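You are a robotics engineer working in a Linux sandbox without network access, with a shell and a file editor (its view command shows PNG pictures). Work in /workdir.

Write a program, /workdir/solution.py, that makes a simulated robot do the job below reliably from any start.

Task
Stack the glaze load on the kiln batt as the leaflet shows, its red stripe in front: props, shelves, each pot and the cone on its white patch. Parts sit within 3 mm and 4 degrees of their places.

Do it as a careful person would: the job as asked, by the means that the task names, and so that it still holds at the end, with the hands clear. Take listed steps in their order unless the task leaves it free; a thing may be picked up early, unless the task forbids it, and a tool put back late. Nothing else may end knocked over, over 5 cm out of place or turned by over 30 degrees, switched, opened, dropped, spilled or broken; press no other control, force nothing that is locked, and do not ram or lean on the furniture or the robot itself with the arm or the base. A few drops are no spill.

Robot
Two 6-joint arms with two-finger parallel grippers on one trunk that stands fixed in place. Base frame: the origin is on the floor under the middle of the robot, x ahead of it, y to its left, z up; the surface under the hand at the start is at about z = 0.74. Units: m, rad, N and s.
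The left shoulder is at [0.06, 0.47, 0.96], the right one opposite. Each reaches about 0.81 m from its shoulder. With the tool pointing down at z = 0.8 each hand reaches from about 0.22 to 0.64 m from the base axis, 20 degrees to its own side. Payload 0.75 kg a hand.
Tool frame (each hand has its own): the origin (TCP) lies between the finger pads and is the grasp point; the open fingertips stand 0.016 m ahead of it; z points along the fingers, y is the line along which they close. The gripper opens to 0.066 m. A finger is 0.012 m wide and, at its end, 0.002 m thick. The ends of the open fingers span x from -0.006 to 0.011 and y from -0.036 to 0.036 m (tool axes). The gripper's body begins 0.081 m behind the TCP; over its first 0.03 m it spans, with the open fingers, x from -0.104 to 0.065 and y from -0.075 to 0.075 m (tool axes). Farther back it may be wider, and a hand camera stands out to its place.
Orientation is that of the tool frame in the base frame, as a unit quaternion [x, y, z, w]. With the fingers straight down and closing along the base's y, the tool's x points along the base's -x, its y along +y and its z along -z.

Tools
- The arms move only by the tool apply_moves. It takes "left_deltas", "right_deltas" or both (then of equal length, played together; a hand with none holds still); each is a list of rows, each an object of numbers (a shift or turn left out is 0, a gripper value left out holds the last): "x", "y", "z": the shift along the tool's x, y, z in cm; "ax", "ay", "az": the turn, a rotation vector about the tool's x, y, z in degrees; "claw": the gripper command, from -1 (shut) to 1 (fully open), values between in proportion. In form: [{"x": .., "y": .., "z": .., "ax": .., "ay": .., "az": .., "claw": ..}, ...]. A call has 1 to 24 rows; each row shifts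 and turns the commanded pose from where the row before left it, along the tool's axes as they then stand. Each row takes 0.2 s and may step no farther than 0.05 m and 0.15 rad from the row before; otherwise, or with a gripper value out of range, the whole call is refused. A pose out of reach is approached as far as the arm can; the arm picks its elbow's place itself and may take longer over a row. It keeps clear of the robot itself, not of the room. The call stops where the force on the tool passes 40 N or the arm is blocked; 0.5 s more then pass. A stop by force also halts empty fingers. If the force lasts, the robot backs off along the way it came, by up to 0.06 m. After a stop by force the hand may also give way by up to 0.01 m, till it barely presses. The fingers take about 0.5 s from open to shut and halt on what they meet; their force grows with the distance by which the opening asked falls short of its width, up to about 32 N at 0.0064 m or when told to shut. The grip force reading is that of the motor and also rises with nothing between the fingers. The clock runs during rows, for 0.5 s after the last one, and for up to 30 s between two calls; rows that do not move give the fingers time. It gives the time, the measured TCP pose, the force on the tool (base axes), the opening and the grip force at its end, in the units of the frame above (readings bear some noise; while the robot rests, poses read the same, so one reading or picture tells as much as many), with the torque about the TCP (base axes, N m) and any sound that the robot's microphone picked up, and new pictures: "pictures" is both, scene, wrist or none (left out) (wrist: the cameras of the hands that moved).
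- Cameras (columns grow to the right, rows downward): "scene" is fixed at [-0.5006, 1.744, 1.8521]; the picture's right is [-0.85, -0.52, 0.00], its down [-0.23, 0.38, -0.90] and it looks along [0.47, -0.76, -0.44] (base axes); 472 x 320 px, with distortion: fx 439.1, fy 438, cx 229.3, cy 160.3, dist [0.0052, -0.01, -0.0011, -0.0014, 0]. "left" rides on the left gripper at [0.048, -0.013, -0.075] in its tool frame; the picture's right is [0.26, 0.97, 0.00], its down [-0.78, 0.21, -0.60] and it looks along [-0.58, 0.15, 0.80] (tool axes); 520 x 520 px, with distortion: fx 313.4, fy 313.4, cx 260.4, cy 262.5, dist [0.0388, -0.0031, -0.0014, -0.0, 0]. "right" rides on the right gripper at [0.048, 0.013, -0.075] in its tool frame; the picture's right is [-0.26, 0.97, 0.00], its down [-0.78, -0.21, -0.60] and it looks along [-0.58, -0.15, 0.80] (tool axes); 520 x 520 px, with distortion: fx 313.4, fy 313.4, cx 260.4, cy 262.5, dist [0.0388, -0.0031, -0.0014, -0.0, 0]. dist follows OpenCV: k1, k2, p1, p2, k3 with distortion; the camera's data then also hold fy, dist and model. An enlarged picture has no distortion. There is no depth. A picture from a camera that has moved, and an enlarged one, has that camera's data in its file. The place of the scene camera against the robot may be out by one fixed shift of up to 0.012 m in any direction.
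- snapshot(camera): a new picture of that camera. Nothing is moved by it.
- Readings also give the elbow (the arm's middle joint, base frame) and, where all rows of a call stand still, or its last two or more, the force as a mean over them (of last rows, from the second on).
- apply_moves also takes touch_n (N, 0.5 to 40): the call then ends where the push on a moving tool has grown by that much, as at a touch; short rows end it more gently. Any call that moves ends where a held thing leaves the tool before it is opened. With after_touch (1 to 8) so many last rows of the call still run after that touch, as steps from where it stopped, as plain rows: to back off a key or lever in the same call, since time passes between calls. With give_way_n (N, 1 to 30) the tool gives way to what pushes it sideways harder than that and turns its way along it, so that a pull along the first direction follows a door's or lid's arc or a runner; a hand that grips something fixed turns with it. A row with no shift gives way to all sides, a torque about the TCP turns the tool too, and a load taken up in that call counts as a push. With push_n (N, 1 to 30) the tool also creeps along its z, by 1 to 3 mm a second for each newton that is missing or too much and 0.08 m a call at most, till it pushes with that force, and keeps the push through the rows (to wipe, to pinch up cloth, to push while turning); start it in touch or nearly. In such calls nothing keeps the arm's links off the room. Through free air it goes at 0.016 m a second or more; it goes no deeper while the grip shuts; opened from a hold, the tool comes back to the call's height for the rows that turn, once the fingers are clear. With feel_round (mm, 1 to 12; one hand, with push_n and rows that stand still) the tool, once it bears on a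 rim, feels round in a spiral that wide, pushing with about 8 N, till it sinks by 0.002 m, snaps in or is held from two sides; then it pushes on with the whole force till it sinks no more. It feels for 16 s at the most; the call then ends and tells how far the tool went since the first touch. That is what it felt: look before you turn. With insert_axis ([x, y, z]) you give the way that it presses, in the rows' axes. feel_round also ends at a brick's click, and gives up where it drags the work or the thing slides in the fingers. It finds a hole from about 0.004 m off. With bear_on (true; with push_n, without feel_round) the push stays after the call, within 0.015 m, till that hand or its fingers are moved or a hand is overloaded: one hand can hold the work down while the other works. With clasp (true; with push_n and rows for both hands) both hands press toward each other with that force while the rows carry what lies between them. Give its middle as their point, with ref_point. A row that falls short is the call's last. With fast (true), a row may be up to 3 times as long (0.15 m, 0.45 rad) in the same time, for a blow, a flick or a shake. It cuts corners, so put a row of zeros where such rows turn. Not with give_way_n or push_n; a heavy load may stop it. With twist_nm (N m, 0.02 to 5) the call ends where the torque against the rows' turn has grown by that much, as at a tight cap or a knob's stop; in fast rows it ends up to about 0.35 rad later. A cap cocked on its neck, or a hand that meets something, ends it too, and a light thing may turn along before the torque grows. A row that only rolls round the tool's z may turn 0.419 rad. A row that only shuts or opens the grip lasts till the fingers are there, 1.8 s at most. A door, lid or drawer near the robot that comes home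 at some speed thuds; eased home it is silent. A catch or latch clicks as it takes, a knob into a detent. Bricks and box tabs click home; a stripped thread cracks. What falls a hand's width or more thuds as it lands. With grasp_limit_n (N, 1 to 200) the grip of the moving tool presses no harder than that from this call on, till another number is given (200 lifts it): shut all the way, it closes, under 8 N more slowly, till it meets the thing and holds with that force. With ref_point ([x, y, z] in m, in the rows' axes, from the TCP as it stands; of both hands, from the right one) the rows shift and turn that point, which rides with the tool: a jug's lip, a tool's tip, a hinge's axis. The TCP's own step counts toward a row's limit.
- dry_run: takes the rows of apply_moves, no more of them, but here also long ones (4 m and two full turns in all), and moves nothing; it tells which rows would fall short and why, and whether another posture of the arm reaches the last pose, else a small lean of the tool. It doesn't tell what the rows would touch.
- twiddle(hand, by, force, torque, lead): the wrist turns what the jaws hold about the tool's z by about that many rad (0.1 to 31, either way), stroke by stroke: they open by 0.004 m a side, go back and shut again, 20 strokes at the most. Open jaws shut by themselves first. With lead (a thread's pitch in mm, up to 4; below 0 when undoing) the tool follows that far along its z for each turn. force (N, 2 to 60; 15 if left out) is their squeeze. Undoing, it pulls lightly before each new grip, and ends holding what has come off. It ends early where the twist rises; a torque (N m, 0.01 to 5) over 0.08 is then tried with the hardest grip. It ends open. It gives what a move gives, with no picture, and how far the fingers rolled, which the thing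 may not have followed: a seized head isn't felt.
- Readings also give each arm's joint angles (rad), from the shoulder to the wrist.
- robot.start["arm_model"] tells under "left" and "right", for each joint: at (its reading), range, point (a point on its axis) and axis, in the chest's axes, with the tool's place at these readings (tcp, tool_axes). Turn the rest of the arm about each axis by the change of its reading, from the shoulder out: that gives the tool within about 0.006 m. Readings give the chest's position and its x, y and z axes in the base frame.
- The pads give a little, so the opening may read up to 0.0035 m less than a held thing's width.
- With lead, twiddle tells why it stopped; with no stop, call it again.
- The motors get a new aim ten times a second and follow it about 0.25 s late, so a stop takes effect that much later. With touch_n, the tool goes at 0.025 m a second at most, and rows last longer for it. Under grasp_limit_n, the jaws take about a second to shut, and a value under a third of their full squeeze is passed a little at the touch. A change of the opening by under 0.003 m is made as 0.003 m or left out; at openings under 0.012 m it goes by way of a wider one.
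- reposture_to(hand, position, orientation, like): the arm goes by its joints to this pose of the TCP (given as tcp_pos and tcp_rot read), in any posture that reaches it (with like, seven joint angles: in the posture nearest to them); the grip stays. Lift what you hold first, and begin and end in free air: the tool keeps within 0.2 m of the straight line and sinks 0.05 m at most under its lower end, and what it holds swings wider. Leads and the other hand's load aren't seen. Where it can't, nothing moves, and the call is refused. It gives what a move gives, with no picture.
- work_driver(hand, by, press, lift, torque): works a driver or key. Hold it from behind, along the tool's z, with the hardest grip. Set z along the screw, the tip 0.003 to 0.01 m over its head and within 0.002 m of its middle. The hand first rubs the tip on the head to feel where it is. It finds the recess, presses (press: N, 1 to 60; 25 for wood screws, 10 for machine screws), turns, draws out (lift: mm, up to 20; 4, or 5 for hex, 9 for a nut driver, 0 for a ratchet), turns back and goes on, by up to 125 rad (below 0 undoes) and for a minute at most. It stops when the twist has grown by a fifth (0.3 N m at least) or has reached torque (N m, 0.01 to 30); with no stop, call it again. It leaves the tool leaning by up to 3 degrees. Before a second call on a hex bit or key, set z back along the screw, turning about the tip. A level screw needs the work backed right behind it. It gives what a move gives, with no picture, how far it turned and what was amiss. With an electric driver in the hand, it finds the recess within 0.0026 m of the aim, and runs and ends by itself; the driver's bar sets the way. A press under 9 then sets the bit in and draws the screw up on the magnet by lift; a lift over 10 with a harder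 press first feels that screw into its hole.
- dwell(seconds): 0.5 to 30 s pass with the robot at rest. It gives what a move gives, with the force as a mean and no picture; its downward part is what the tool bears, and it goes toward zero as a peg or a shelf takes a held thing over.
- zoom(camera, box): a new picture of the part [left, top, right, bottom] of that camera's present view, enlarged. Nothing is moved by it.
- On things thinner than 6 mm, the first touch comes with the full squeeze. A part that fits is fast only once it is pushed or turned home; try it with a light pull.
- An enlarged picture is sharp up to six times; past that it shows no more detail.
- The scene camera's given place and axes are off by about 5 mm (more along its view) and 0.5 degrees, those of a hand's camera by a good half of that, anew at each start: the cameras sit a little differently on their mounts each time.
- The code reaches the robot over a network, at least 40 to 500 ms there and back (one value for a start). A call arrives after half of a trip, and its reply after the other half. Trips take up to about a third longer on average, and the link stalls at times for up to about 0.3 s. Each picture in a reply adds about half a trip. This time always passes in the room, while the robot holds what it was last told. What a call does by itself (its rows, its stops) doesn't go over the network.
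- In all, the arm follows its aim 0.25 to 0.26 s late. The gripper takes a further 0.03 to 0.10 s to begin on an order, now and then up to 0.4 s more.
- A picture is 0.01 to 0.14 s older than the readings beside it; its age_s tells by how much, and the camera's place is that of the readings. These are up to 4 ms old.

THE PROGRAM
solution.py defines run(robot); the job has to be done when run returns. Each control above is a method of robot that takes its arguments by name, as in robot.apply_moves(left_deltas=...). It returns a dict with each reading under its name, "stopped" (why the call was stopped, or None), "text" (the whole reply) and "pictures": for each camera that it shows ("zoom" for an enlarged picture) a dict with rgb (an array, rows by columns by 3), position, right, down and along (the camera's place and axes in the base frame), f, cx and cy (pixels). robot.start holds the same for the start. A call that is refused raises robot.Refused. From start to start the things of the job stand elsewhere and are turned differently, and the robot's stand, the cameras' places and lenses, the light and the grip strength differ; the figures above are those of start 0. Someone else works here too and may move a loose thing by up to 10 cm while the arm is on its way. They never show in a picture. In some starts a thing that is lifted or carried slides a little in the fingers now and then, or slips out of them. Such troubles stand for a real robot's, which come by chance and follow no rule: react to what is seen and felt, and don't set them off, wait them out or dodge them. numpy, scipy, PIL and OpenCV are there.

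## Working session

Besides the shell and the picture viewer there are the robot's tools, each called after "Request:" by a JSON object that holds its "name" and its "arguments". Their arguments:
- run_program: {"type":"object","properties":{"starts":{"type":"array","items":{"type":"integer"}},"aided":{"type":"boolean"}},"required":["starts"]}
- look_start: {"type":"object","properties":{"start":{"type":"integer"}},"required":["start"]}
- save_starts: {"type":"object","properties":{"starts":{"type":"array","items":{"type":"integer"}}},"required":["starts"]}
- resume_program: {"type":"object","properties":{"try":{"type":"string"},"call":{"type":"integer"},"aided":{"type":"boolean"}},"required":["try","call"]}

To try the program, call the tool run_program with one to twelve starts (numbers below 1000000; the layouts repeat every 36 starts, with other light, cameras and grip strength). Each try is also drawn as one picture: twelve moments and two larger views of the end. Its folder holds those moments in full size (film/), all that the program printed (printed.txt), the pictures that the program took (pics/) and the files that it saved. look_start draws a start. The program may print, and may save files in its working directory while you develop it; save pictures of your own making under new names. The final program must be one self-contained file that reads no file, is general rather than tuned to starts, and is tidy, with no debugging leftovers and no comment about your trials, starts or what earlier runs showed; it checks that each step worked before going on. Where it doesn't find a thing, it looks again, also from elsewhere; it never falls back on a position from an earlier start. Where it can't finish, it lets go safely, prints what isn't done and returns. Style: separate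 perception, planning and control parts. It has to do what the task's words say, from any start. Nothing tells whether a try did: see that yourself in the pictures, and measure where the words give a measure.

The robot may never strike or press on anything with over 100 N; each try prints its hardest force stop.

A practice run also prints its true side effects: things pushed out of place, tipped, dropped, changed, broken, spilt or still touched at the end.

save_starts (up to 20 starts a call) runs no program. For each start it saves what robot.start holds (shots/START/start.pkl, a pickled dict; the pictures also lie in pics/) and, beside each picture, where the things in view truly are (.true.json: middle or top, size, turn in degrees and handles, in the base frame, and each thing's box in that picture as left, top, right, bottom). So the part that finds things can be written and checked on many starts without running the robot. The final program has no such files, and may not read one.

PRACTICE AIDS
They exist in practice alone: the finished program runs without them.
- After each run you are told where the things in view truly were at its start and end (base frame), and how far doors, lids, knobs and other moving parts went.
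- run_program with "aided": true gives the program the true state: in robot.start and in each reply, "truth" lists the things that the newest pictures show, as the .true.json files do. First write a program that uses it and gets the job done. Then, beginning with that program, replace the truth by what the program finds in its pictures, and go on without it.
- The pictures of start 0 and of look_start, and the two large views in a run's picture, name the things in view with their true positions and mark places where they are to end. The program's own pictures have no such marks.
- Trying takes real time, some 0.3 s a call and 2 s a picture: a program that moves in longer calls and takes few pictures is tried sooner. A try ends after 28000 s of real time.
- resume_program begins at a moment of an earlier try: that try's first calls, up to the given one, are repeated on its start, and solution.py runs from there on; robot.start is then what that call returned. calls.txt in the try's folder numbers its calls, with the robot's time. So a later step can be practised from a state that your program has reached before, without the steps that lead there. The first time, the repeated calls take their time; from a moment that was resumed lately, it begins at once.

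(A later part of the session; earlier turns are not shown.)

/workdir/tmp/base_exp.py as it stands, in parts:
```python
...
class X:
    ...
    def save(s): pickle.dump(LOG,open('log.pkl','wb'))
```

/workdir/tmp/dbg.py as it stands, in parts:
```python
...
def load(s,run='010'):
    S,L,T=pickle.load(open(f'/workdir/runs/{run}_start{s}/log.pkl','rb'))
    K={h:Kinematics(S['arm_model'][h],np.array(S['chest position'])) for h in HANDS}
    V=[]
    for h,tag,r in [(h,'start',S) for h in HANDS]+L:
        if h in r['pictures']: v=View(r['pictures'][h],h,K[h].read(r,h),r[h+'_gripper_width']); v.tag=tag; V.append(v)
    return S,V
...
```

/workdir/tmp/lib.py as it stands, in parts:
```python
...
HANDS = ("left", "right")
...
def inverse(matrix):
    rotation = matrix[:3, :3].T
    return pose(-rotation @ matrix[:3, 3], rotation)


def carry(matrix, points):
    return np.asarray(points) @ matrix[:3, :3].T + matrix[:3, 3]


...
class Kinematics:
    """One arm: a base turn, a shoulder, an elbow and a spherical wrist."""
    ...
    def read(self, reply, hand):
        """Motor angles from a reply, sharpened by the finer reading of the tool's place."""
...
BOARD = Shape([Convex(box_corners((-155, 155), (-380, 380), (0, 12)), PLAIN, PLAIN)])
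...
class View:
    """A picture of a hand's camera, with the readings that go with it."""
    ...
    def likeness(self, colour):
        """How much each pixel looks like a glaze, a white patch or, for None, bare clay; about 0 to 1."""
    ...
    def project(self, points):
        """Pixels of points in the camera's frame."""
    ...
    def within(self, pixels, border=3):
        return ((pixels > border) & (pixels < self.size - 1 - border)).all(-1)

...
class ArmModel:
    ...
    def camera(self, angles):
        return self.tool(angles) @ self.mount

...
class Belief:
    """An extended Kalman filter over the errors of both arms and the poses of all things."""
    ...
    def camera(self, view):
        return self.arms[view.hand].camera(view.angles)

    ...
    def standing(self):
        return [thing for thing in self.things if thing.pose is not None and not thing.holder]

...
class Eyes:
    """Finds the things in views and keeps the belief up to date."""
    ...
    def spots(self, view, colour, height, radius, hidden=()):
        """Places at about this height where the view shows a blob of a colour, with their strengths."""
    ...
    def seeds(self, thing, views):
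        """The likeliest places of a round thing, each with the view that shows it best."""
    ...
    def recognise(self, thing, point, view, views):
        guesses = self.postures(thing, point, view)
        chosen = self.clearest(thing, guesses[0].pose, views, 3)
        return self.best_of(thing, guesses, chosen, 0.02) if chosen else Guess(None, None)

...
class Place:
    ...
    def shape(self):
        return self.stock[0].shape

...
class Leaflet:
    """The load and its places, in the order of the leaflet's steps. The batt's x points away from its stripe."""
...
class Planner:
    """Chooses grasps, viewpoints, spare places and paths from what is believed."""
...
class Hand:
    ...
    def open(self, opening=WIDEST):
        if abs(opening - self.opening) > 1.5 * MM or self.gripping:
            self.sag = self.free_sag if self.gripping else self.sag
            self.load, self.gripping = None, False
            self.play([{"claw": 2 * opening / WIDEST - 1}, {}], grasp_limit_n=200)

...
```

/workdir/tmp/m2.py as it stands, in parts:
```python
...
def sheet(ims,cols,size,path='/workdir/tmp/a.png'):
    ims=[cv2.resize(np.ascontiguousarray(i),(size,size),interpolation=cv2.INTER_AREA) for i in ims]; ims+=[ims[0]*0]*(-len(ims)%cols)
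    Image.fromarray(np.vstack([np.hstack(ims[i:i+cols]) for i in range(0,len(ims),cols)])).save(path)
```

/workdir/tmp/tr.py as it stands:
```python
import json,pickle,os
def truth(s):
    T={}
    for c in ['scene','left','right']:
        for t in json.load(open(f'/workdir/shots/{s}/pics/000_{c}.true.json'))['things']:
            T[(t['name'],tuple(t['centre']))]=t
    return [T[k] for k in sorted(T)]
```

```bash
cd /workdir; cat src/20_view.py; cat tmp/m2.py | head -20; ls runs/015_start78/pics | head -24 | tr '\n' ' '; cat runs/015_start78/pics/$(ls runs/015_start78/pics | grep json | head -1)
```

```text
# ======================================================================================
# Perception
# ======================================================================================

class View:
    """A picture of a hand's camera, with the readings that go with it."""

    def __init__(self, picture, hand, angles, opening):
        self.hand, self.angles, self.opening = hand, angles, opening
        self.rgb = picture["rgb"]
        self.focal = np.array([picture["f"], picture.get("fy", picture["f"])])
        self.centre = np.array([picture["cx"], picture["cy"]])
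        self.bend = np.array(picture.get("dist", np.zeros(5)), float)
        self.size = np.array(self.rgb.shape[1::-1])
        self.wood = None
        self.likenesses = {}

    @cached_property
    def smooth(self):
        return cv2.GaussianBlur(self.rgb.astype(np.float32), (0, 0), 0.8)

    @cached_property
    def grain(self):
        """The colour step between near pixels that noise and texture alone bring about."""
        return float(np.median(np.linalg.norm(self.smooth[2::4, ::4] - self.smooth[:-2:4, ::4], axis=2)))

    @cached_property
    def lit(self):
        """False on and beside the black fingers."""
        return cv2.dilate(cv2.inRange(self.smooth, (0, 0, 0), (52, 52, 52)), np.ones((5, 5))) == 0

    @cached_property
    def tint(self):
        return tints(cv2.blur(self.smooth, (3, 3))) - self.wood

    def likeness(self, colour):
        """How much each pixel looks like a glaze, a white patch or, for None, bare clay; about 0 to 1."""
        if colour not in self.likenesses:
            if colour is None:
                clay = self.tint @ np.float32(CLAY_TINT) / 0.045
                image = clay.clip(-0.6, 1.5) * (np.abs(clay) < 2.2)
            elif colour == "white":
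                image = (self.tint @ np.float32(unit(np.array(TINTS["white"]))) / 0.15).clip(-1, 1.5)
            else:
                cells = (self.tint * 50 + 50.5).clip(0, 100).astype(int)
                image = NEAREST_TINT[cells[..., 0], cells[..., 1]] == list(TINTS).index(colour)
            self.likenesses[colour] = (image * self.lit).astype(np.float32)
        return self.likenesses[colour]

    @cached_property
    def grooves(self):
        """For each pixel the direction of its edge, as a doubled angle; longer where it is clearer."""
        gx, gy = (cv2.Sobel(self.smooth, -1, dx, 1 - dx) / 4 for dx in (1, 0))
        xx, yy, xy = dot(gx, gx), dot(gy, gy), dot(gx, gy)
        doubled = np.dstack([xx - yy, 2 * xy]) * (self.lit / (xx + yy + (8 + 2 * self.grain) ** 2))[..., None]
        return cv2.GaussianBlur(doubled.astype(np.float32), (0, 0), 1.0)

    def project(self, points):
        """Pixels of points in the camera's frame."""
        depth = np.maximum(points[..., 2], 1e-3)
        x, y = (points[..., 0] / depth).clip(-2, 2), (points[..., 1] / depth).clip(-2, 2)
        square = x * x + y * y
        k1, k2, p1, p2, k3 = self.bend
        scale = 1 + square * (k1 + square * (k2 + square * k3)) + 2 * (p2 * x + p1 * y)
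        return np.stack([(x * scale + p2 * square) * self.focal[0] + self.centre[0],
                         (y * scale + p1 * square) * self.focal[1] + self.centre[1]], axis=-1)

    def rays(self, pixels):
        """Directions of pixels in the camera's frame."""
        flat = ((np.asarray(pixels, float) - self.centre) / self.focal).reshape(-1, 1, 2)
        flat = cv2.undistortPoints(flat, np.eye(3), self.bend)[:, 0]
        return unit(np.column_stack([flat, np.ones(len(flat))]))

    def within(self, pixels, border=3):
        return ((pixels > border) & (pixels < self.size - 1 - border)).all(-1)

    def colours(self, pixels):
        return cv2.remap(self.smooth, pixels.astype(np.float32), None, cv2.INTER_LINEAR,
                         borderMode=cv2.BORDER_REPLICATE)


# Tints as they differ from the table's wood.
TINTS = {"green": (-0.27, -0.09), "yellow": (0.02, -0.32), "orange": (0.37, -0.18), "red": (0.42, 0.0),
         "pink": (0.19, 0.17), "purple": (0.10, 0.42), "blue": (-0.23, 0.37), "white": (-0.12, 0.17),
         "wood": (0.0, 0.0), "pale wood": (-0.06, 0.07), "dark wood": (0.10, -0.12)}
CLAY_TINT = (-0.83, -0.56)
NEAREST_TINT = np.argmin([np.hypot(*(np.mgrid[-50:51, -50:51] / 50 - np.reshape(centre, (2, 1, 1))))
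                          for centre in TINTS.values()], axis=0)


def tints(colours):
    """Colours without their brightness: red and blue against green, as logarithms."""
    logs = np.log(colours + 12)
    return np.stack([logs[..., 0] - logs[..., 1], logs[..., 2] - logs[..., 1]], axis=-1)


@dataclass
class Fit:
    """A shape laid over the edges of a picture."""
    pose: np.ndarray
    information: np.ndarray = field(default_factory=lambda: np.zeros((6, 6)))
    matched: float = 0.0
    expected: float = 0.0

    @property
    def share(self):
        return self.matched / max(self.expected, 1e-9)


class EdgeFitter:
    """Finds the pose of a shape in a view from the edges near where it is expected."""

    WEIGHTS = np.array([0, 0.15, 0.5, 0.6, 1, 1, 0.6, 1])
    STEPS = np.array([1, 6, 8, 10, 10, 16, 16, 12])
    POINTS = 260

    def __init__(self, view, shape, glaze, blockers):
        self.view, self.shape, self.glaze, self.blockers = view, shape, glaze, blockers
        self.toward = np.zeros((len(self.WEIGHTS), 2))
        self.toward[[WHITE, RED, GLAZE]] = unit(np.array([TINTS["white"], TINTS["red"], TINTS.get(glaze, (0, 0))]))

    def expected_edges(self, placed):
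        """Edge points in the shape's frame, their kinds, and their pixels and outward normals."""
        table, kinds = self.shape.edges(inverse(placed)[:3, 3], self.POINTS)
        points = carry(placed, table[:, :3])
        pixels = self.view.project(points)
        sides = np.cross(table[:, 3:6] @ placed[:3, :3].T, unit(points))
        keep = self.view.within(pixels) & (np.linalg.norm(sides, axis=1) > 0.2)
        for shape, into, margin in self.blockers:
            keep[keep] = ~shape.hides(into[:3, 3], carry(into, points[keep]), margin)
        outward = np.sign((sides * (table[:, 6:9] @ placed[:3, :3].T)).sum(1, keepdims=True))
        return table[keep, :3], kinds[keep], pixels[keep], unit(sides[:, :2] * outward)[keep]

    def search(self, pixels, normals, kinds, reach):
        """The best edge within reach along each normal: its offset and how clear it is, 0 to 1."""
        offsets = np.arange(-reach - 2, reach + 3.0)
        lines = pixels[:, None] + offsets[:, None] * normals[:, None]
        aside = 1.5 * normals[:, None, ::-1] * (1, -1)
        before, middle, after = (self.view.colours(lines + side * aside) for side in (-1, 0, 1))
        colours = (before + middle + after) / 3
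        inner, outer = colours[:, :-2], colours[:, 2:]
        strength = np.linalg.norm(inner - outer, axis=2)
        shades = (tints(colours) - self.view.wood) @ self.toward.T
        shades = shades[np.arange(len(kinds)), :, kinds]
        fitting = (shades[:, :-2] - shades[:, 2:]) / 0.03
        fitting[kinds == GLAZE] = np.minimum(fitting, shades[:, :-2] / 0.05 - 0.5)[kinds == GLAZE]
        fitting[kinds == DARK] = (outer - inner)[kinds == DARK].sum(2) > 0
        fitting[kinds <= PLAIN] = np.minimum(inner.max(2), outer.max(2))[kinds <= PLAIN] > 45
        slant = np.linalg.norm(before - after, axis=2)[:, 1:-1] - 1.5 * self.view.grain
        fitting = fitting.clip(0, 1) * (1.5 - 2 * slant / (strength + 1)).clip(0, 1)
        peak = (strength[:, 1:-1] >= strength[:, :-2]) & (strength[:, 1:-1] > strength[:, 2:])
        clear = (strength - 1.5 * self.view.grain).clip(0) / self.STEPS[kinds, None] * fitting
        clear = clear[:, 1:-1] * peak
        best = (np.tanh(clear / 3) * np.exp(-(offsets[2:-2] / reach) ** 2)).argmax(1)
        rows = np.arange(len(best))
        before, top, after = (strength[rows, best + shift] for shift in range(3))
        fine = (0.5 * (before - after) / np.minimum(before - 2 * top + after, -1e-6)).clip(-0.5, 0.5)
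        return offsets[best + 2] + fine, clear[rows, best].clip(0, 1)

    def scan(self, placed, shifts, coloured=True):
        """How well the picture's edges and colours agree with the shape for each of many shifts."""
        points, kinds, _, normals = (column[::4] for column in self.expected_edges(placed))
        if len(points) < 6:
            return np.zeros(len(shifts))
        pixels = self.view.project(carry(placed, points) + shifts[:, None])

        def sampled(image, offset=0.0):
            spots = (pixels + offset * normals).astype(np.float32)
            return cv2.remap(image, spots, None, cv2.INTER_LINEAR).reshape(len(shifts), -1)

        weights = self.WEIGHTS[kinds] / (self.WEIGHTS[kinds].sum() + 6)
        across, down = normals.T
        doubled = np.column_stack([across ** 2 - down ** 2, 2 * across * down]) * weights[:, None]
        agreement = sampled(self.view.grooves) @ doubled.ravel()
        if coloured:
            colour = self.view.likeness(self.glaze)
            agreement += 0.6 * (sampled(colour, -3) - sampled(colour, 3)) @ (weights * (kinds != INNER))
        return agreement

    def slopes(self, placed, points, normals):
        """How each edge point moves along its normal with a twist of the shape."""
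        seen = carry(placed, points)
        plane = np.column_stack([normals, -(normals * seen[:, :2]).sum(1) / seen[:, 2]])
        plane = (plane * self.view.focal[0] / seen[:, 2:]) @ placed[:3, :3]
        return np.hstack([plane, np.cross(points, plane)])

    def fit(self, expected, spread, guess=None, reaches=(8, 5, 3, 2, 2)):
        """The best pose, given the expected one in the camera's frame and its covariance."""
        placed, firmness = expected if guess is None else guess, np.linalg.inv(spread)
        for reach in reaches:
            points, kinds, pixels, normals = self.expected_edges(placed)
            if len(points) < 12:
                return Fit(placed)
            offsets, clear = self.search(pixels, normals, kinds, reach)
            slopes = self.slopes(placed, points, normals)
            span = np.sqrt(np.linalg.det(np.cov(pixels.T)) + 1) ** 0.5
            trust = self.WEIGHTS[kinds] * min(1.0, span / 40, 120 / len(points)) * 3 / reach ** 0.5
            away, step = to_twist(inverse(expected) @ placed), np.zeros(6)
            for tolerance in (0.7, 0.4, 0.25):
                misses = offsets - slopes @ step
                weights = trust * clear / (1 + (misses / (tolerance * reach)) ** 2) ** 1.5
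                information = slopes.T @ (slopes * weights[:, None])
                step = np.linalg.solve(information + firmness, slopes.T @ (weights * offsets) - firmness @ away)
            placed = placed @ from_twist(step)
        matched = self.WEIGHTS[kinds] * clear * np.exp(-((offsets - slopes @ step) / 1.2) ** 2)
        return Fit(placed, information, matched.sum(), self.WEIGHTS[kinds].sum())
import pickle,numpy as np,cv2,glob,sys
from PIL import Image
def sheet(ims,cols,size,path='/workdir/tmp/a.png'):
    ims=[cv2.resize(np.ascontiguousarray(i),(size,size),interpolation=cv2.INTER_AREA) for i in ims]; ims+=[ims[0]*0]*(-len(ims)%cols)
    Image.fromarray(np.vstack([np.hstack(ims[i:i+cols]) for i in range(0,len(ims),cols)])).save(path)
000_left.json 000_left.png 000_right.json 000_right.png 000_scene.json 000_scene.png 005_right.json 005_right.png 006_right.json 006_right.png 008_right.json 008_right.png 009_right.json 009_right.png 011_right.json 011_right.png 013_left.json 013_left.png 015_left.json 015_left.png 016_left.json 016_left.png 017_left.json 017_left.png {"position": [0.3557, 0.1745, 1.0409], "right": [-0.2527, 0.9675, 0.0129], "down": [0.7836, 0.1968, 0.5893], "along": [0.5676, 0.159, -0.8078], "f": 313.4, "cx": 260.4, "cy": 262.5, "fy": 313.4, "dist": [0.0388, -0.0031, -0.0014, -0.0, 0], "model": "radial", "age_s": 0.109}
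```

```bash
cd /workdir; cat > tmp/t8.py <<'E'
from dbg import *
import collections
P=collections.defaultdict(list)
for s in range(36):
    for t in truth(s):
        n=t['name']
        if 'leaf' in n: P[n,tuple(np.round(t['centre'],2)),tuple(np.round(t.get('size',[0]),2)),round(t['yaw'])].append(s)
        elif 'board' not in n: P['load'].append([*t['centre'],s])
A=np.array(P.pop('load')); print(A.min(0),A.max(0))
for k,v in sorted(P.items(),key=lambda kv:kv[0][1]): print(k[0],np.array(k[1]),np.array(k[2]),k[3],v)
print(A[np.abs(A[:,1])>.44].round(2).tolist()); print(A[A[:,0]>.68].round(2).tolist())
E
python3 tmp/t8.py
```

```text
[ 0.3  -0.48  0.75  0.  ] [ 0.74  0.57  0.79 35.  ]
[[0.5, 0.56, 0.77, 1.0], [0.51, -0.45, 0.77, 2.0], [0.55, -0.45, 0.78, 4.0], [0.47, -0.45, 0.77, 4.0], [0.52, -0.46, 0.76, 6.0], [0.46, 0.48, 0.78, 7.0], [0.46, 0.45, 0.77, 8.0], [0.45, 0.57, 0.75, 9.0], [0.42, 0.53, 0.78, 11.0], [0.57, -0.46, 0.78, 12.0], [0.52, 0.47, 0.78, 13.0], [0.47, -0.46, 0.78, 21.0], [0.4, -0.47, 0.77, 21.0], [0.45, -0.48, 0.75, 22.0], [0.56, -0.46, 0.78, 22.0], [0.52, -0.45, 0.76, 26.0], [0.45, 0.51, 0.75, 28.0], [0.41, 0.5, 0.77, 29.0], [0.4, -0.45, 0.77, 30.0], [0.5, 0.57, 0.77, 31.0], [0.49, -0.45, 0.76, 32.0]]
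[[0.69, -0.18, 0.76, 0.0], [0.71, 0.19, 0.76, 2.0], [0.7, -0.38, 0.79, 4.0], [0.69, 0.29, 0.76, 5.0], [0.74, -0.21, 0.79, 5.0], [0.7, -0.2, 0.76, 8.0], [0.68, 0.4, 0.76, 9.0], [0.68, -0.38, 0.79, 12.0], [0.69, 0.34, 0.76, 13.0], [0.69, 0.25, 0.76, 15.0], [0.71, -0.24, 0.79, 18.0], [0.69, -0.29, 0.79, 26.0], [0.7, -0.22, 0.79, 28.0]]
```

```bash
cd /workdir; cat tmp/tr.py; python3 - <<'E'
import json,glob,collections,numpy as np
P=collections.defaultdict(list)
for s in range(36):
    seen=set()
    for f in glob.glob(f'shots/{s}/**/*.true.json',recursive=True):
        d=json.load(open(f))
        for t in (d if isinstance(d,list) else d.get('things',[])):
            n=t.get('name','')
            if not any(w in n for w in('prop','shelf','cup','vase','pot','cone','batt','board')) and n not in seen:
                seen.add(n); P[json.dumps({k:v for k,v in t.items() if k not in('box','box_px','pixels')})[:230]].append(s)
for k,v in list(P.items())[:14]: print(k,v)
print(len(P))
E
```

```text
import json,pickle,os
def truth(s):
    T={}
    for c in ['scene','left','right']:
        for t in json.load(open(f'/workdir/shots/{s}/pics/000_{c}.true.json'))['things']:
            T[(t['name'],tuple(t['centre']))]=t
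    return [T[k] for k in sorted(T)]
0
```

```bash
cd /workdir; python3 - <<'E'
import json,glob,collections,numpy as np,pickle
print({t['name'] for s in range(36) for c in ('scene','left','right') for t in json.load(open(f'shots/{s}/pics/000_{c}.true.json'))['things']})
for f in sorted(glob.glob('runs/01[45]_*/dev.pkl')):
    C,L=pickle.load(open(f,'rb')); seen={}
    for c in C:
        if isinstance(c,dict):
            for t in c.get('truth') or []:
                if not any(w in t['name'] for w in('prop','shelf','cup','vase','pot','cone','batt','board')): seen.setdefault(t['name'],t)
    print(f[5:18],[(n,t['centre'],t.get('size'),t['yaw'],t['tilt']) for n,t in seen.items()])
E
```

```text
{'pink tea cup', 'kiln batt with a red stripe', 'yellow bud vase', 'half shelf', 'witness cone', 'kiln prop', 'green tea cup', 'purple ink pot', 'ink pot lid', 'blue bud vase', 'ware board'}Traceback (most recent call last):
  File "<stdin>", line 9, in <module>
KeyError: 'yaw'
```

```bash
cd /workdir; python3 - <<'E'
import sys; sys.path.insert(0,'tmp')
import cv2,numpy as np
from PIL import Image
ims=[np.array(Image.open(f'shots/{s}/pics/000_scene.png').convert('RGB'))[40:320,0:400] for s in (1,6,9,11,28,31,5,18,22)]
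Image.fromarray(np.vstack([np.hstack(ims[i:i+3]) for i in (0,3,6)])).save('tmp/a.png')
E
```

```text
(no output)
```

View /workdir/tmp/a.png

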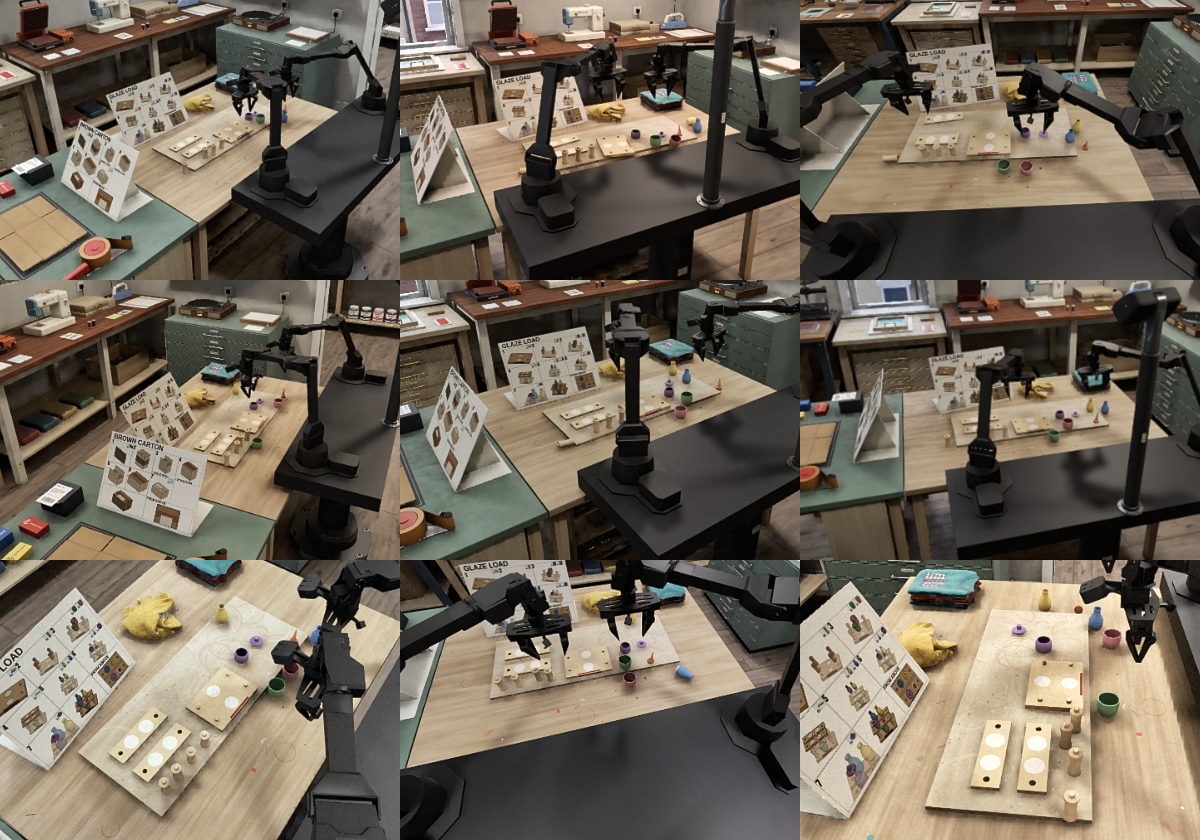

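```bash
cd /workdir; python3 - <<'E'
import json,glob,collections,numpy as np,pickle
first=1
for f in sorted(glob.glob('runs/01[2345]_*/dev.pkl')):
    try: C,L=pickle.load(open(f,'rb'))
    except Exception as e: continue
    seen={}
    for c in C:
        if isinstance(c,dict):
            for t in c.get('truth') or []:
                if not any(w in t['name'] for w in('prop','shelf','cup','vase','pot','cone','batt')): seen.setdefault(t['name'],t)
    for n,t in seen.items():
        if 'board' not in n and first<3: print(t); first+=1
    print(f[5:18],[(n,t.get('centre') or t.get('top') or t.get('middle')) for n,t in seen.items()])
E
sed -n 1,400p runs/015_start78/dev.txt | grep -B3 -A3 STOPPED | cut -c1-160;  sed -n 2,17p runs/015_start78/dev.txt | cut -c1-100
```

```text
{'name': 'carton leaflet', 'centre': [0.62, 0.686, 0.873], 'size': [0.42, 0.193, 0.265], 'yaw': 180.0, 'tilt': 0, 'foot_top_z': [0.74, 1.005]}
{'name': 'glaze load leaflet', 'centre': [0.905, 0.145, 0.873], 'size': [0.42, 0.193, 0.265], 'yaw': -99.0, 'tilt': 0, 'foot_top_z': [0.74, 1.005]}
013_start10/d [('ware board', [0.575, -0.05, 0.746]), ('carton leaflet', [0.62, 0.686, 0.873]), ('glaze load leaflet', [0.905, 0.145, 0.873]), ('yellow t-shirt', [0.898, -0.18, 0.762])]
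013_start31/d [('ware board', [0.625, 0.15, 0.746]), ('yellow t-shirt', [0.948, 0.02, 0.762]), ('glaze load leaflet', [0.945, 0.388, 0.873])]
014_start0/de [('ware board', [0.575, 0.05, 0.746]), ('carton leaflet', [0.62, 0.786, 0.873]), ('yellow t-shirt', [0.898, -0.08, 0.762]), ('folded red t-shirt', [0.89, -0.422, 0.771]), ('folded teal t-shirt', [0.903, -0.423, 0.792]), ('glaze load leaflet', [0.927, 0.269, 0.873])]
014_start2/de [('ware board', [0.625, -0.05, 0.746]), ('carton leaflet', [0.67, 0.686, 0.873]), ('glaze load leaflet', [0.96, 0.206, 0.873]), ('yellow t-shirt', [0.948, -0.18, 0.762]), ('folded teal t-shirt', [0.953, -0.523, 0.792]), ('folded red t-shirt', [0.94, -0.522, 0.771])]
014_start7/de [('ware board', [0.575, 0.15, 0.746]), ('glaze load leaflet', [0.912, 0.343, 0.873]), ('yellow t-shirt', [0.898, 0.02, 0.762]), ('carton leaflet', [0.62, 0.886, 0.873]), ('folded teal t-shirt', [0.903, -0.323, 0.792]), ('folded red t-shirt', [0.89, -0.322, 0.771])]
015_start100/ [('ware board', [0.575, 0.1, 0.746]), ('yellow t-shirt', [0.898, -0.03, 0.762]), ('glaze load leaflet', [0.9, 0.344, 0.873]), ('carton leaflet', [0.62, 0.836, 0.873]), ('folded teal t-shirt', [0.903, -0.373, 0.792]), ('folded red t-shirt', [0.89, -0.372, 0.771])]
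015_start78/d [('ware board', [0.525, 0.0, 0.746]), ('carton leaflet', [0.57, 0.736, 0.873]), ('folded teal t-shirt', [0.853, -0.473, 0.792]), ('glaze load leaflet', [0.865, 0.221, 0.873]), ('yellow t-shirt', [0.848, -0.13, 0.762]), ('folded red t-shirt', [0.84, -0.472, 0.771])]
015_start80/d [('ware board', [0.575, 0.05, 0.746]), ('carton leaflet', [0.62, 0.786, 0.873]), ('yellow t-shirt', [0.898, -0.08, 0.762]), ('folded red t-shirt', [0.89, -0.422, 0.771]), ('folded teal t-shirt', [0.903, -0.423, 0.792]), ('glaze load leaflet', [0.886, 0.327, 0.873])]
015_start83/d [('ware board', [0.535, 0.153, 0.746]), ('folded teal t-shirt', [0.853, -0.323, 0.792]), ('glaze load leaflet', [0.825, 0.445, 0.873]), ('yellow t-shirt', [0.848, 0.02, 0.762]), ('folded red t-shirt', [0.84, -0.322, 0.771]), ('carton leaflet', [0.57, 0.886, 0.873])]
015_start88/d [('ware board', [0.525, 0.05, 0.746]), ('carton leaflet', [0.57, 0.786, 0.873]), ('folded teal t-shirt', [0.853, -0.423, 0.792]), ('glaze load leaflet', [0.849, 0.316, 0.873]), ('yellow t-shirt', [0.848, -0.08, 0.762]), ('folded red t-shirt', [0.84, -0.422, 0.771])]
015_start94/d [('ware board', [0.575, -0.05, 0.746]), ('carton leaflet', [0.62, 0.686, 0.873]), ('glaze load leaflet', [0.941, 0.148, 0.873]), ('folded teal t-shirt', [0.903, -0.523, 0.792]), ('folded red t-shirt', [0.89, -0.522, 0.771]), ('yellow t-shirt', [0.898, -0.18, 0.762])]
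015_start96/d [('ware board', [0.519, 0.007, 0.746]), ('carton leaflet', [0.57, 0.736, 0.873]), ('glaze load leaflet', [0.845, 0.213, 0.873]), ('yellow t-shirt', [0.848, -0.13, 0.762]), ('folded teal t-shirt', [0.853, -0.473, 0.792]), ('folded red t-shirt', [0.84, -0.472, 0.771])]
[586 2001s] SURVEY
[604 2068s] SETBACK the prop is nowhere to be seen
[604 2068s] SURVEY
[621 2132s] STOPPED stopped in row 17 (left hand): the force on the tool passed its limit 
[622 2133s] SETBACK the left arm stopped short: stopped in row 17 (left hand): t
[622 2133s] SURVEY
[639 2195s] SETBACK the prop is nowhere to be seen
[35 177s]   found ware board [533  -8 746] tilt0 yaw-1 err[ 8. -8.  0.] T0 Y0
[35 177s]   found batt [455  14 763] tilt0 yaw76 err[ 8.9 -7.3 -0.1] T0 Y77
[35 177s]   found half shelf [497 232 757] tilt0 yaw179 err[12.3 -7.9  0.4] T0 Y0
[35 177s]   found half shelf [609 217 758] tilt0 yaw-172 err[12.6 -9.7  0.7] T0 Y9
[35 177s]   found green cup [ 380 -153  774] tilt0 yaw-12 err[ 5.8 -6.1  0. ] T0 Y5
[35 177s]   found pink cup [ 351 -239  764] tilt20 yaw170 err[ 4.1 -7.4 -2.9] T20 Y148
[35 177s]   found blue vase [ 439 -433  775] tilt0 yaw-2 err[ 1.1 -7.5 -0.1] T0 Y-139
[35 177s]   found yellow vase [ 523 -472  762] tilt90 yaw-3 err[  0.8 -10.3   0.8] T90 Y84
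[35 177s]   found ink pot [ 503 -120  769] tilt0 yaw1 err[ 6.6 -8.4  0.4] T0 Y87
[35 177s]   found cone [ 428 -318  781] tilt0 yaw-168 err[ 3.  -7.   0.1] T0 Y-167
[35 177s]   found lid [ 459 -237  765] tilt0 yaw1 err[ 4.8 -7.7 -0.4] T0 Y-54
[35 177s]   found prop [417 203 784] tilt0 yaw-2 err[11.5 -6.7 -0.3] T0 Y0
[35 177s]   found prop [418 263 784] tilt0 yaw6 err[12.5 -6.8 -0.3] T0 Y0
[35 177s]   found prop [416 143 784] tilt0 yaw-18 err[10.6 -6.6 -0.3] T0 Y0
[35 177s]   found prop ?
[35 177s] PULL to [377.8  31.1 752. ] 65
```

```bash
cd /workdir
cat > tmp/lr.py <<'E'
from dbg import *
import glob,os
from PIL import Image
class Run:
    def __init__(s,run):
        s.dir=f'/workdir/runs/{run}'; s.C,s.L=pickle.load(open(s.dir+'/dev.pkl','rb'))
        s.S=dict(s.C[0]); s.K={h:Kinematics(s.S['arm_model'][h],np.array(s.S['chest position'])) for h in HANDS}
        files=[f for f in sorted(glob.glob(s.dir+'/pics/*.png'),key=lambda f:int(os.path.basename(f).split('_')[0])) if not os.path.basename(f).startswith('000')]
        idx=[i for i,c in enumerate(s.C) if i and isinstance(c,dict) and c.get('pictures')]
        s.file=dict(zip(idx,files)); s.idx=idx; s.wood={}
        if len(idx)!=len(files): print('pics',len(files),'calls',len(idx))
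    def view(s,i):
        c=s.C[i]; h=next(iter(c['pictures'])); p=dict(c['pictures'][h]); p['rgb']=np.array(Image.open(s.file[i]).convert('RGB'))
        v=View(p,h,s.K[h].read(c,h),c[h+'_gripper_width']); v.n=i; v.wood=s.wood.get(h); return v
    def views(s,a,b): return [s.view(i) for i in s.idx if a<=i<=b and i in s.file]
    def truth(s,i):
        while not(isinstance(s.C[i],dict) and s.C[i].get('truth')): i-=1
        return s.C[i]['truth']
    def restore(s,n):
        D=pickle.load(open(f'{s.dir}/state{n}.pkl','rb')); Lf=Leaflet(); B=Belief(s.S,Lf.things)
        for t,(_,p,h,m) in zip(Lf.things,D['things']): t.pose,t.holder,t.mishaps=p,h,m
        for pl,i in zip(Lf.places,D['places']): pl.thing=None if i is None else Lf.things[i]
        for h in HANDS: B.arms[h].errors=D['errors'][h]
        B.covariance=D['cov'].astype(float); E=Eyes(B); E.wood=s.wood=D['wood']; s.hands=D['hands']
        return Lf,B,E,Planner(B)
E
python3 - <<'E'
import sys; sys.path.insert(0,'tmp')
from lr import *
R=Run('015_start78'); Lf,B,E,P=R.restore(236)
V=R.views(221,236); print([(v.n,v.hand[0]) for v in V])
p=np.array([.415+.012,.434-.008,.754])
ims=[]
for v in V:
    s=carry(inverse(B.camera(v)),p); px=v.project(s)
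    if s[2]>0 and v.within(px): print(v.n,px,s[2]); im=v.rgb.copy(); cv2.circle(im,tuple(px.astype(int).tolist()),50,(255,0,0),1); ims.append(im); ims.append(np.dstack([(v.likeness(None)*100+80).clip(0,255).astype(np.uint8)]*3))
sheet(ims[:6],2,480)
print([t for t in R.truth(230) if 'prop' in t['name']])
E
```

```text
[(222, 'r'), (223, 'r'), (224, 'r'), (225, 'r'), (226, 'r'), (228, 'l'), (229, 'l'), (230, 'l'), (231, 'l'), (232, 'l'), (233, 'l'), (234, 'l'), (235, 'l'), (236, 'l')]
228 [146.89 229.9 ] 0.3239193719020947
229 [275.49  66.95] 0.25402943517047316
230 [340.64 268.66] 0.35906824369366636
[{'name': 'kiln prop', 'centre': [0.415, 0.434, 0.754], 'size': [0.028, 0.028, 0.064], 'yaw': -3.0, 'tilt': 89, 'foot_top_z': [0.735, 0.773]}, {'name': 'kiln prop', 'centre': [0.239, 0.08, 0.786], 'size': [0.028, 0.028, 0.064], 'yaw': -102.0, 'tilt': 0, 'foot_top_z': [0.754, 0.817]}, {'name': 'kiln prop', 'centre': [0.305, -0.068, 0.786], 'size': [0.028, 0.028, 0.064], 'yaw': -116.0, 'tilt': 0, 'foot_top_z': [0.754, 0.817]}, {'name': 'kiln prop', 'centre': [0.307, 0.079, 0.786], 'size': [0.028, 0.028, 0.064], 'yaw': -102.0, 'tilt': 0, 'foot_top_z': [0.754, 0.817]}]
```

View /workdir/tmp/a.png

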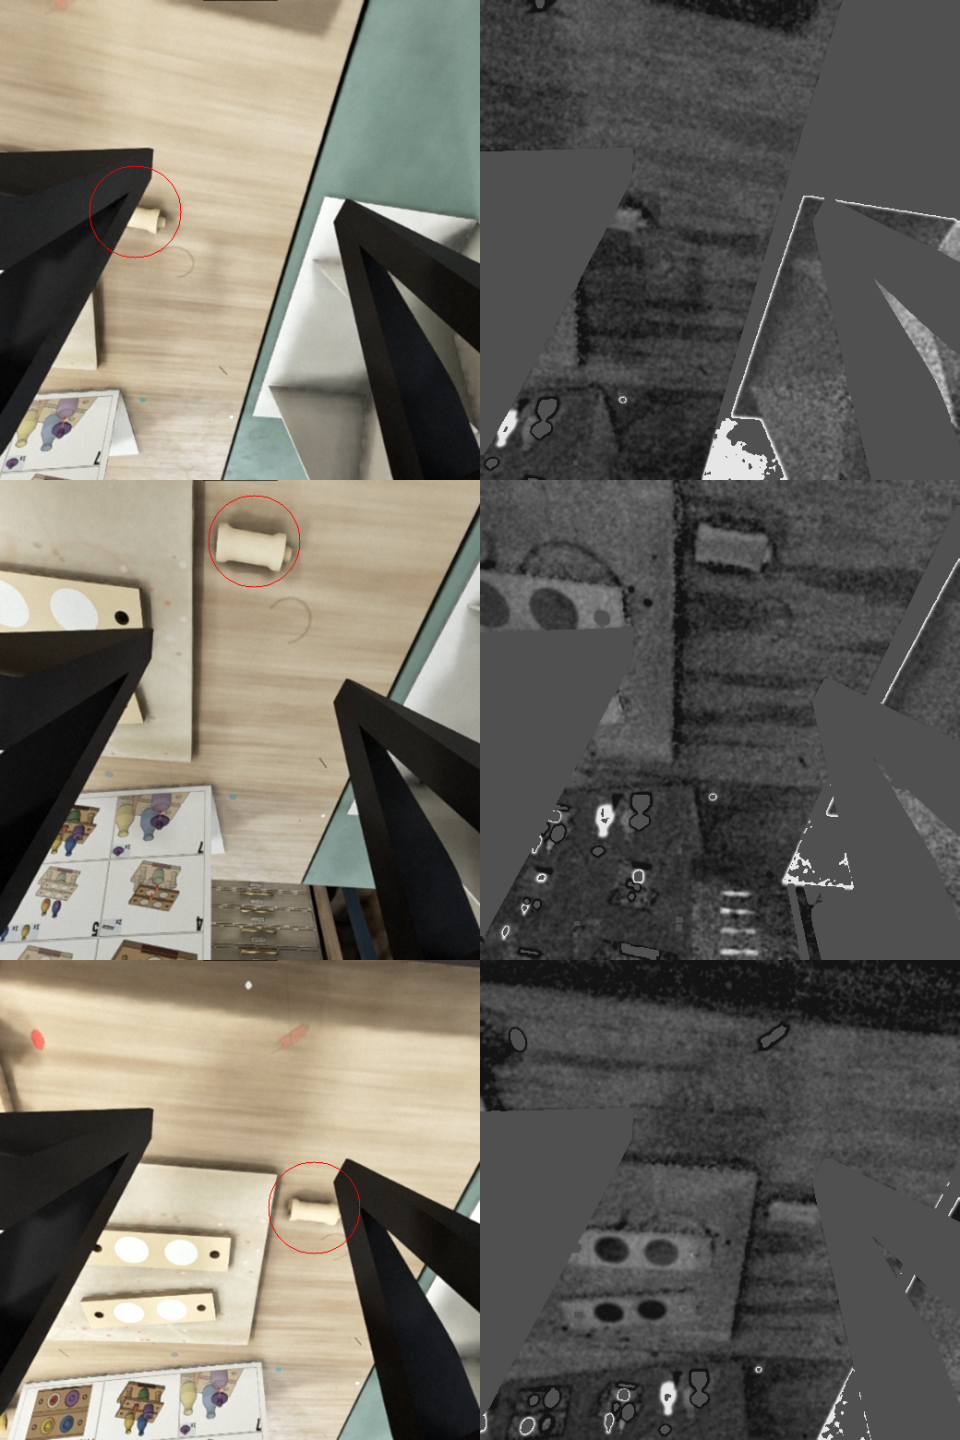

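```bash
cd /workdir; python3 - <<'E'
import sys; sys.path.insert(0,'tmp')
from lr import *
R=Run('015_start78'); Lf,B,E,P=R.restore(236)
V=R.views(221,230); x=[t for t in Lf.things if t.pose is None][0]
p=np.array([.415+.012,.434-.008,.754])
v=R.view(229)
hidden = [o for o in B.standing() if o.shape is not BOARD]
print([(round(float(s),2),(q[:2]*1e3).round()) for s,q in E.spots(v,None,.778,x.shape.radius,hidden)],x.shape.radius)
t0=time.time(); S=E.seeds(x,V); print(time.time()-t0,[(q[:2]*1e3).round() for q,_ in S[:12]],[i for i,(q,_) in enumerate(S) if np.linalg.norm(q[:2]-p[:2])<.04])
g=E.recognise(x,p,v,V); print(g.score,g.pose)
g=E.recognise(x,p,v,[v]); print(g.score,g.pose)
for q,w in S[:8]: print(q,E.recognise(x,q,w,V).score)
E
```

```text
[(0.28, array([736., 432.])), (0.19, array([727., 606.])), (0.18, array([760., 618.])), (0.15, array([427., 411.])), (0.13, array([652., 360.])), (0.12, array([439., 603.])), (0.12, array([511., 603.])), (0.11, array([475., 603.])), (0.11, array([757., 327.])), (0.1, array([550., 603.])), (0.1, array([400., 360.])), (0.1, array([712., 240.])), (0.1, array([697., 687.])), (0.08, array([502., 357.]))] 0.014000000000000002
1.0222444534301758 [array([778., 276.]), array([772., 609.]), array([550., 612.]), array([586., 612.]), array([ 595., -663.]), array([244., 123.]), array([ 772., -156.]), array([406., 615.]), array([ 244., -108.]), array([ 235., -591.]), array([ 538., -660.]), array([649., 360.])] [13, 18]
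0.6611579259965588 [[ 0.05 -1.    0.06  0.43]
 [ 0.03  0.06  1.    0.4 ]
 [-1.   -0.05  0.03  0.75]
 [ 0.    0.    0.    1.  ]]
0.7790907350691487 [[ 0.06 -1.    0.05  0.43]
 [ 0.02  0.05  1.    0.39]
 [-1.   -0.06  0.02  0.75]
 [ 0.    0.    0.    1.  ]]
[0.78 0.28 0.78] 0.0
[0.77 0.61 0.78] 0.09095545066298917
[0.55 0.61 0.78] 0.17554297512749975
[0.59 0.61 0.78] 0.22503714992003557
[ 0.6  -0.66  0.78] 0.17111750376271706
[0.24 0.12 0.78] 0.2753037542930554
[ 0.77 -0.16  0.78] 0.0
[0.41 0.62 0.78] 0.32136936614259953
```

```bash
cd /workdir; cat tmp/ed.py; sed -n 30,60p tmp/t7.py; sed -n 95,227p src/10_shapes.py | grep -n "def \|class \|self\.[a-z_]* =" 
```

```text
def edit(p,*pairs):
    p=p if p[0]=='/' else '/workdir/src/'+p; s=open(p).read()
    for pair in pairs:
        if len(pair)==2:
            assert s.count(pair[0])==1,(p,pair[0],s.count(pair[0])); s=s.replace(*pair)
        else:
            a=s.index(pair[0]); b=s.index(pair[1],a) if pair[1] else len(s); s=s[:a]+pair[2]+s[b:]
    open(p,'w').write(s)
    for pl in Lf.places[:k]: t=Lf.candidate(pl); t.pose=Lf.goal(pl); pl.thing=t
    pl=Lf.places[k]; x=Lf.candidate(pl); x.pose=None; ob=P.obstacles([Lf.board,Lf.batt])
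    while True:
        tl=rng.choice([0,*RESTING_TILTS[x.shape][:1]*3]); R=turn('z',rng.uniform(0,7))@turn('y',tl*DEG); c=np.array([rng.uniform(.21,.6),rng.uniform(-.45,.45),.8])
        p0=B.rested(x,pose(c-R@x.shape.middle,R),.77)
        if P.gap(ob,x.shape,p0)>.001 and np.ptp(B.floor(carry(p0,x.shape.skin),.77))<.001: break
    x.pose=p0; o=[]; t0=time.time()
    for j in range(5):
        p=P.setting_home(x,Lf.goal(pl)); home=bool(p.hand)
        if not home: p=P.setting_aside(x,H.swept([]))
        if not p.hand: o.append('NONE'); break
        o.append(('H' if home else 'a')+routes(P,x,p)); x.pose=p.goal
        if home: break
    if o[-1]!='H' or any(len(v)>1 for v in o): print(x.name,'tilt',tl,'at',c[:2].round(2),'head %.0f'%(np.arctan2(R[1,2],R[0,2])/DEG),'gap %.0f'%(P.gap(ob,x.shape,p0,.09)*1e3),o,round(time.time()-t0),flush=True)
  print('done')
8:    def __init__(self, profile, outline, at=(0, 0, 0), bare=0.0):
10:        self.profile = np.vstack([[0, profile[0, 1]], profile[:, :2], [0, profile[-1, 1]]]) * MM
11:        self.creases, self.outline, self.bare = profile[:, 2], outline, bare * MM
12:        self.at = np.array(at, float) * MM
14:        self.bounds = Convex(np.array(box_corners((-radius, radius), (-radius, radius), (low, high))) + at)
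17:    def ridges(self):
21:        def spun(vector, outward):
44:    def table(self):
52:    def distance(self, points):
58:    def hides(self, eye, points, margin):
68:class Shape:
71:    def __init__(self, parts, drawings=()):
72:        self.parts = parts
73:        self.drawings = list(drawings)
76:    def ridges(self):
80:    def skin(self):
92:    def corners(self):
97:    def bounds(self):
101:    def height(self):
105:    def radius(self):
109:    def middle(self):
112:    def distance(self, points):
115:    def hides(self, eye, points, margin):
118:    def edges(self, eye, count):
```

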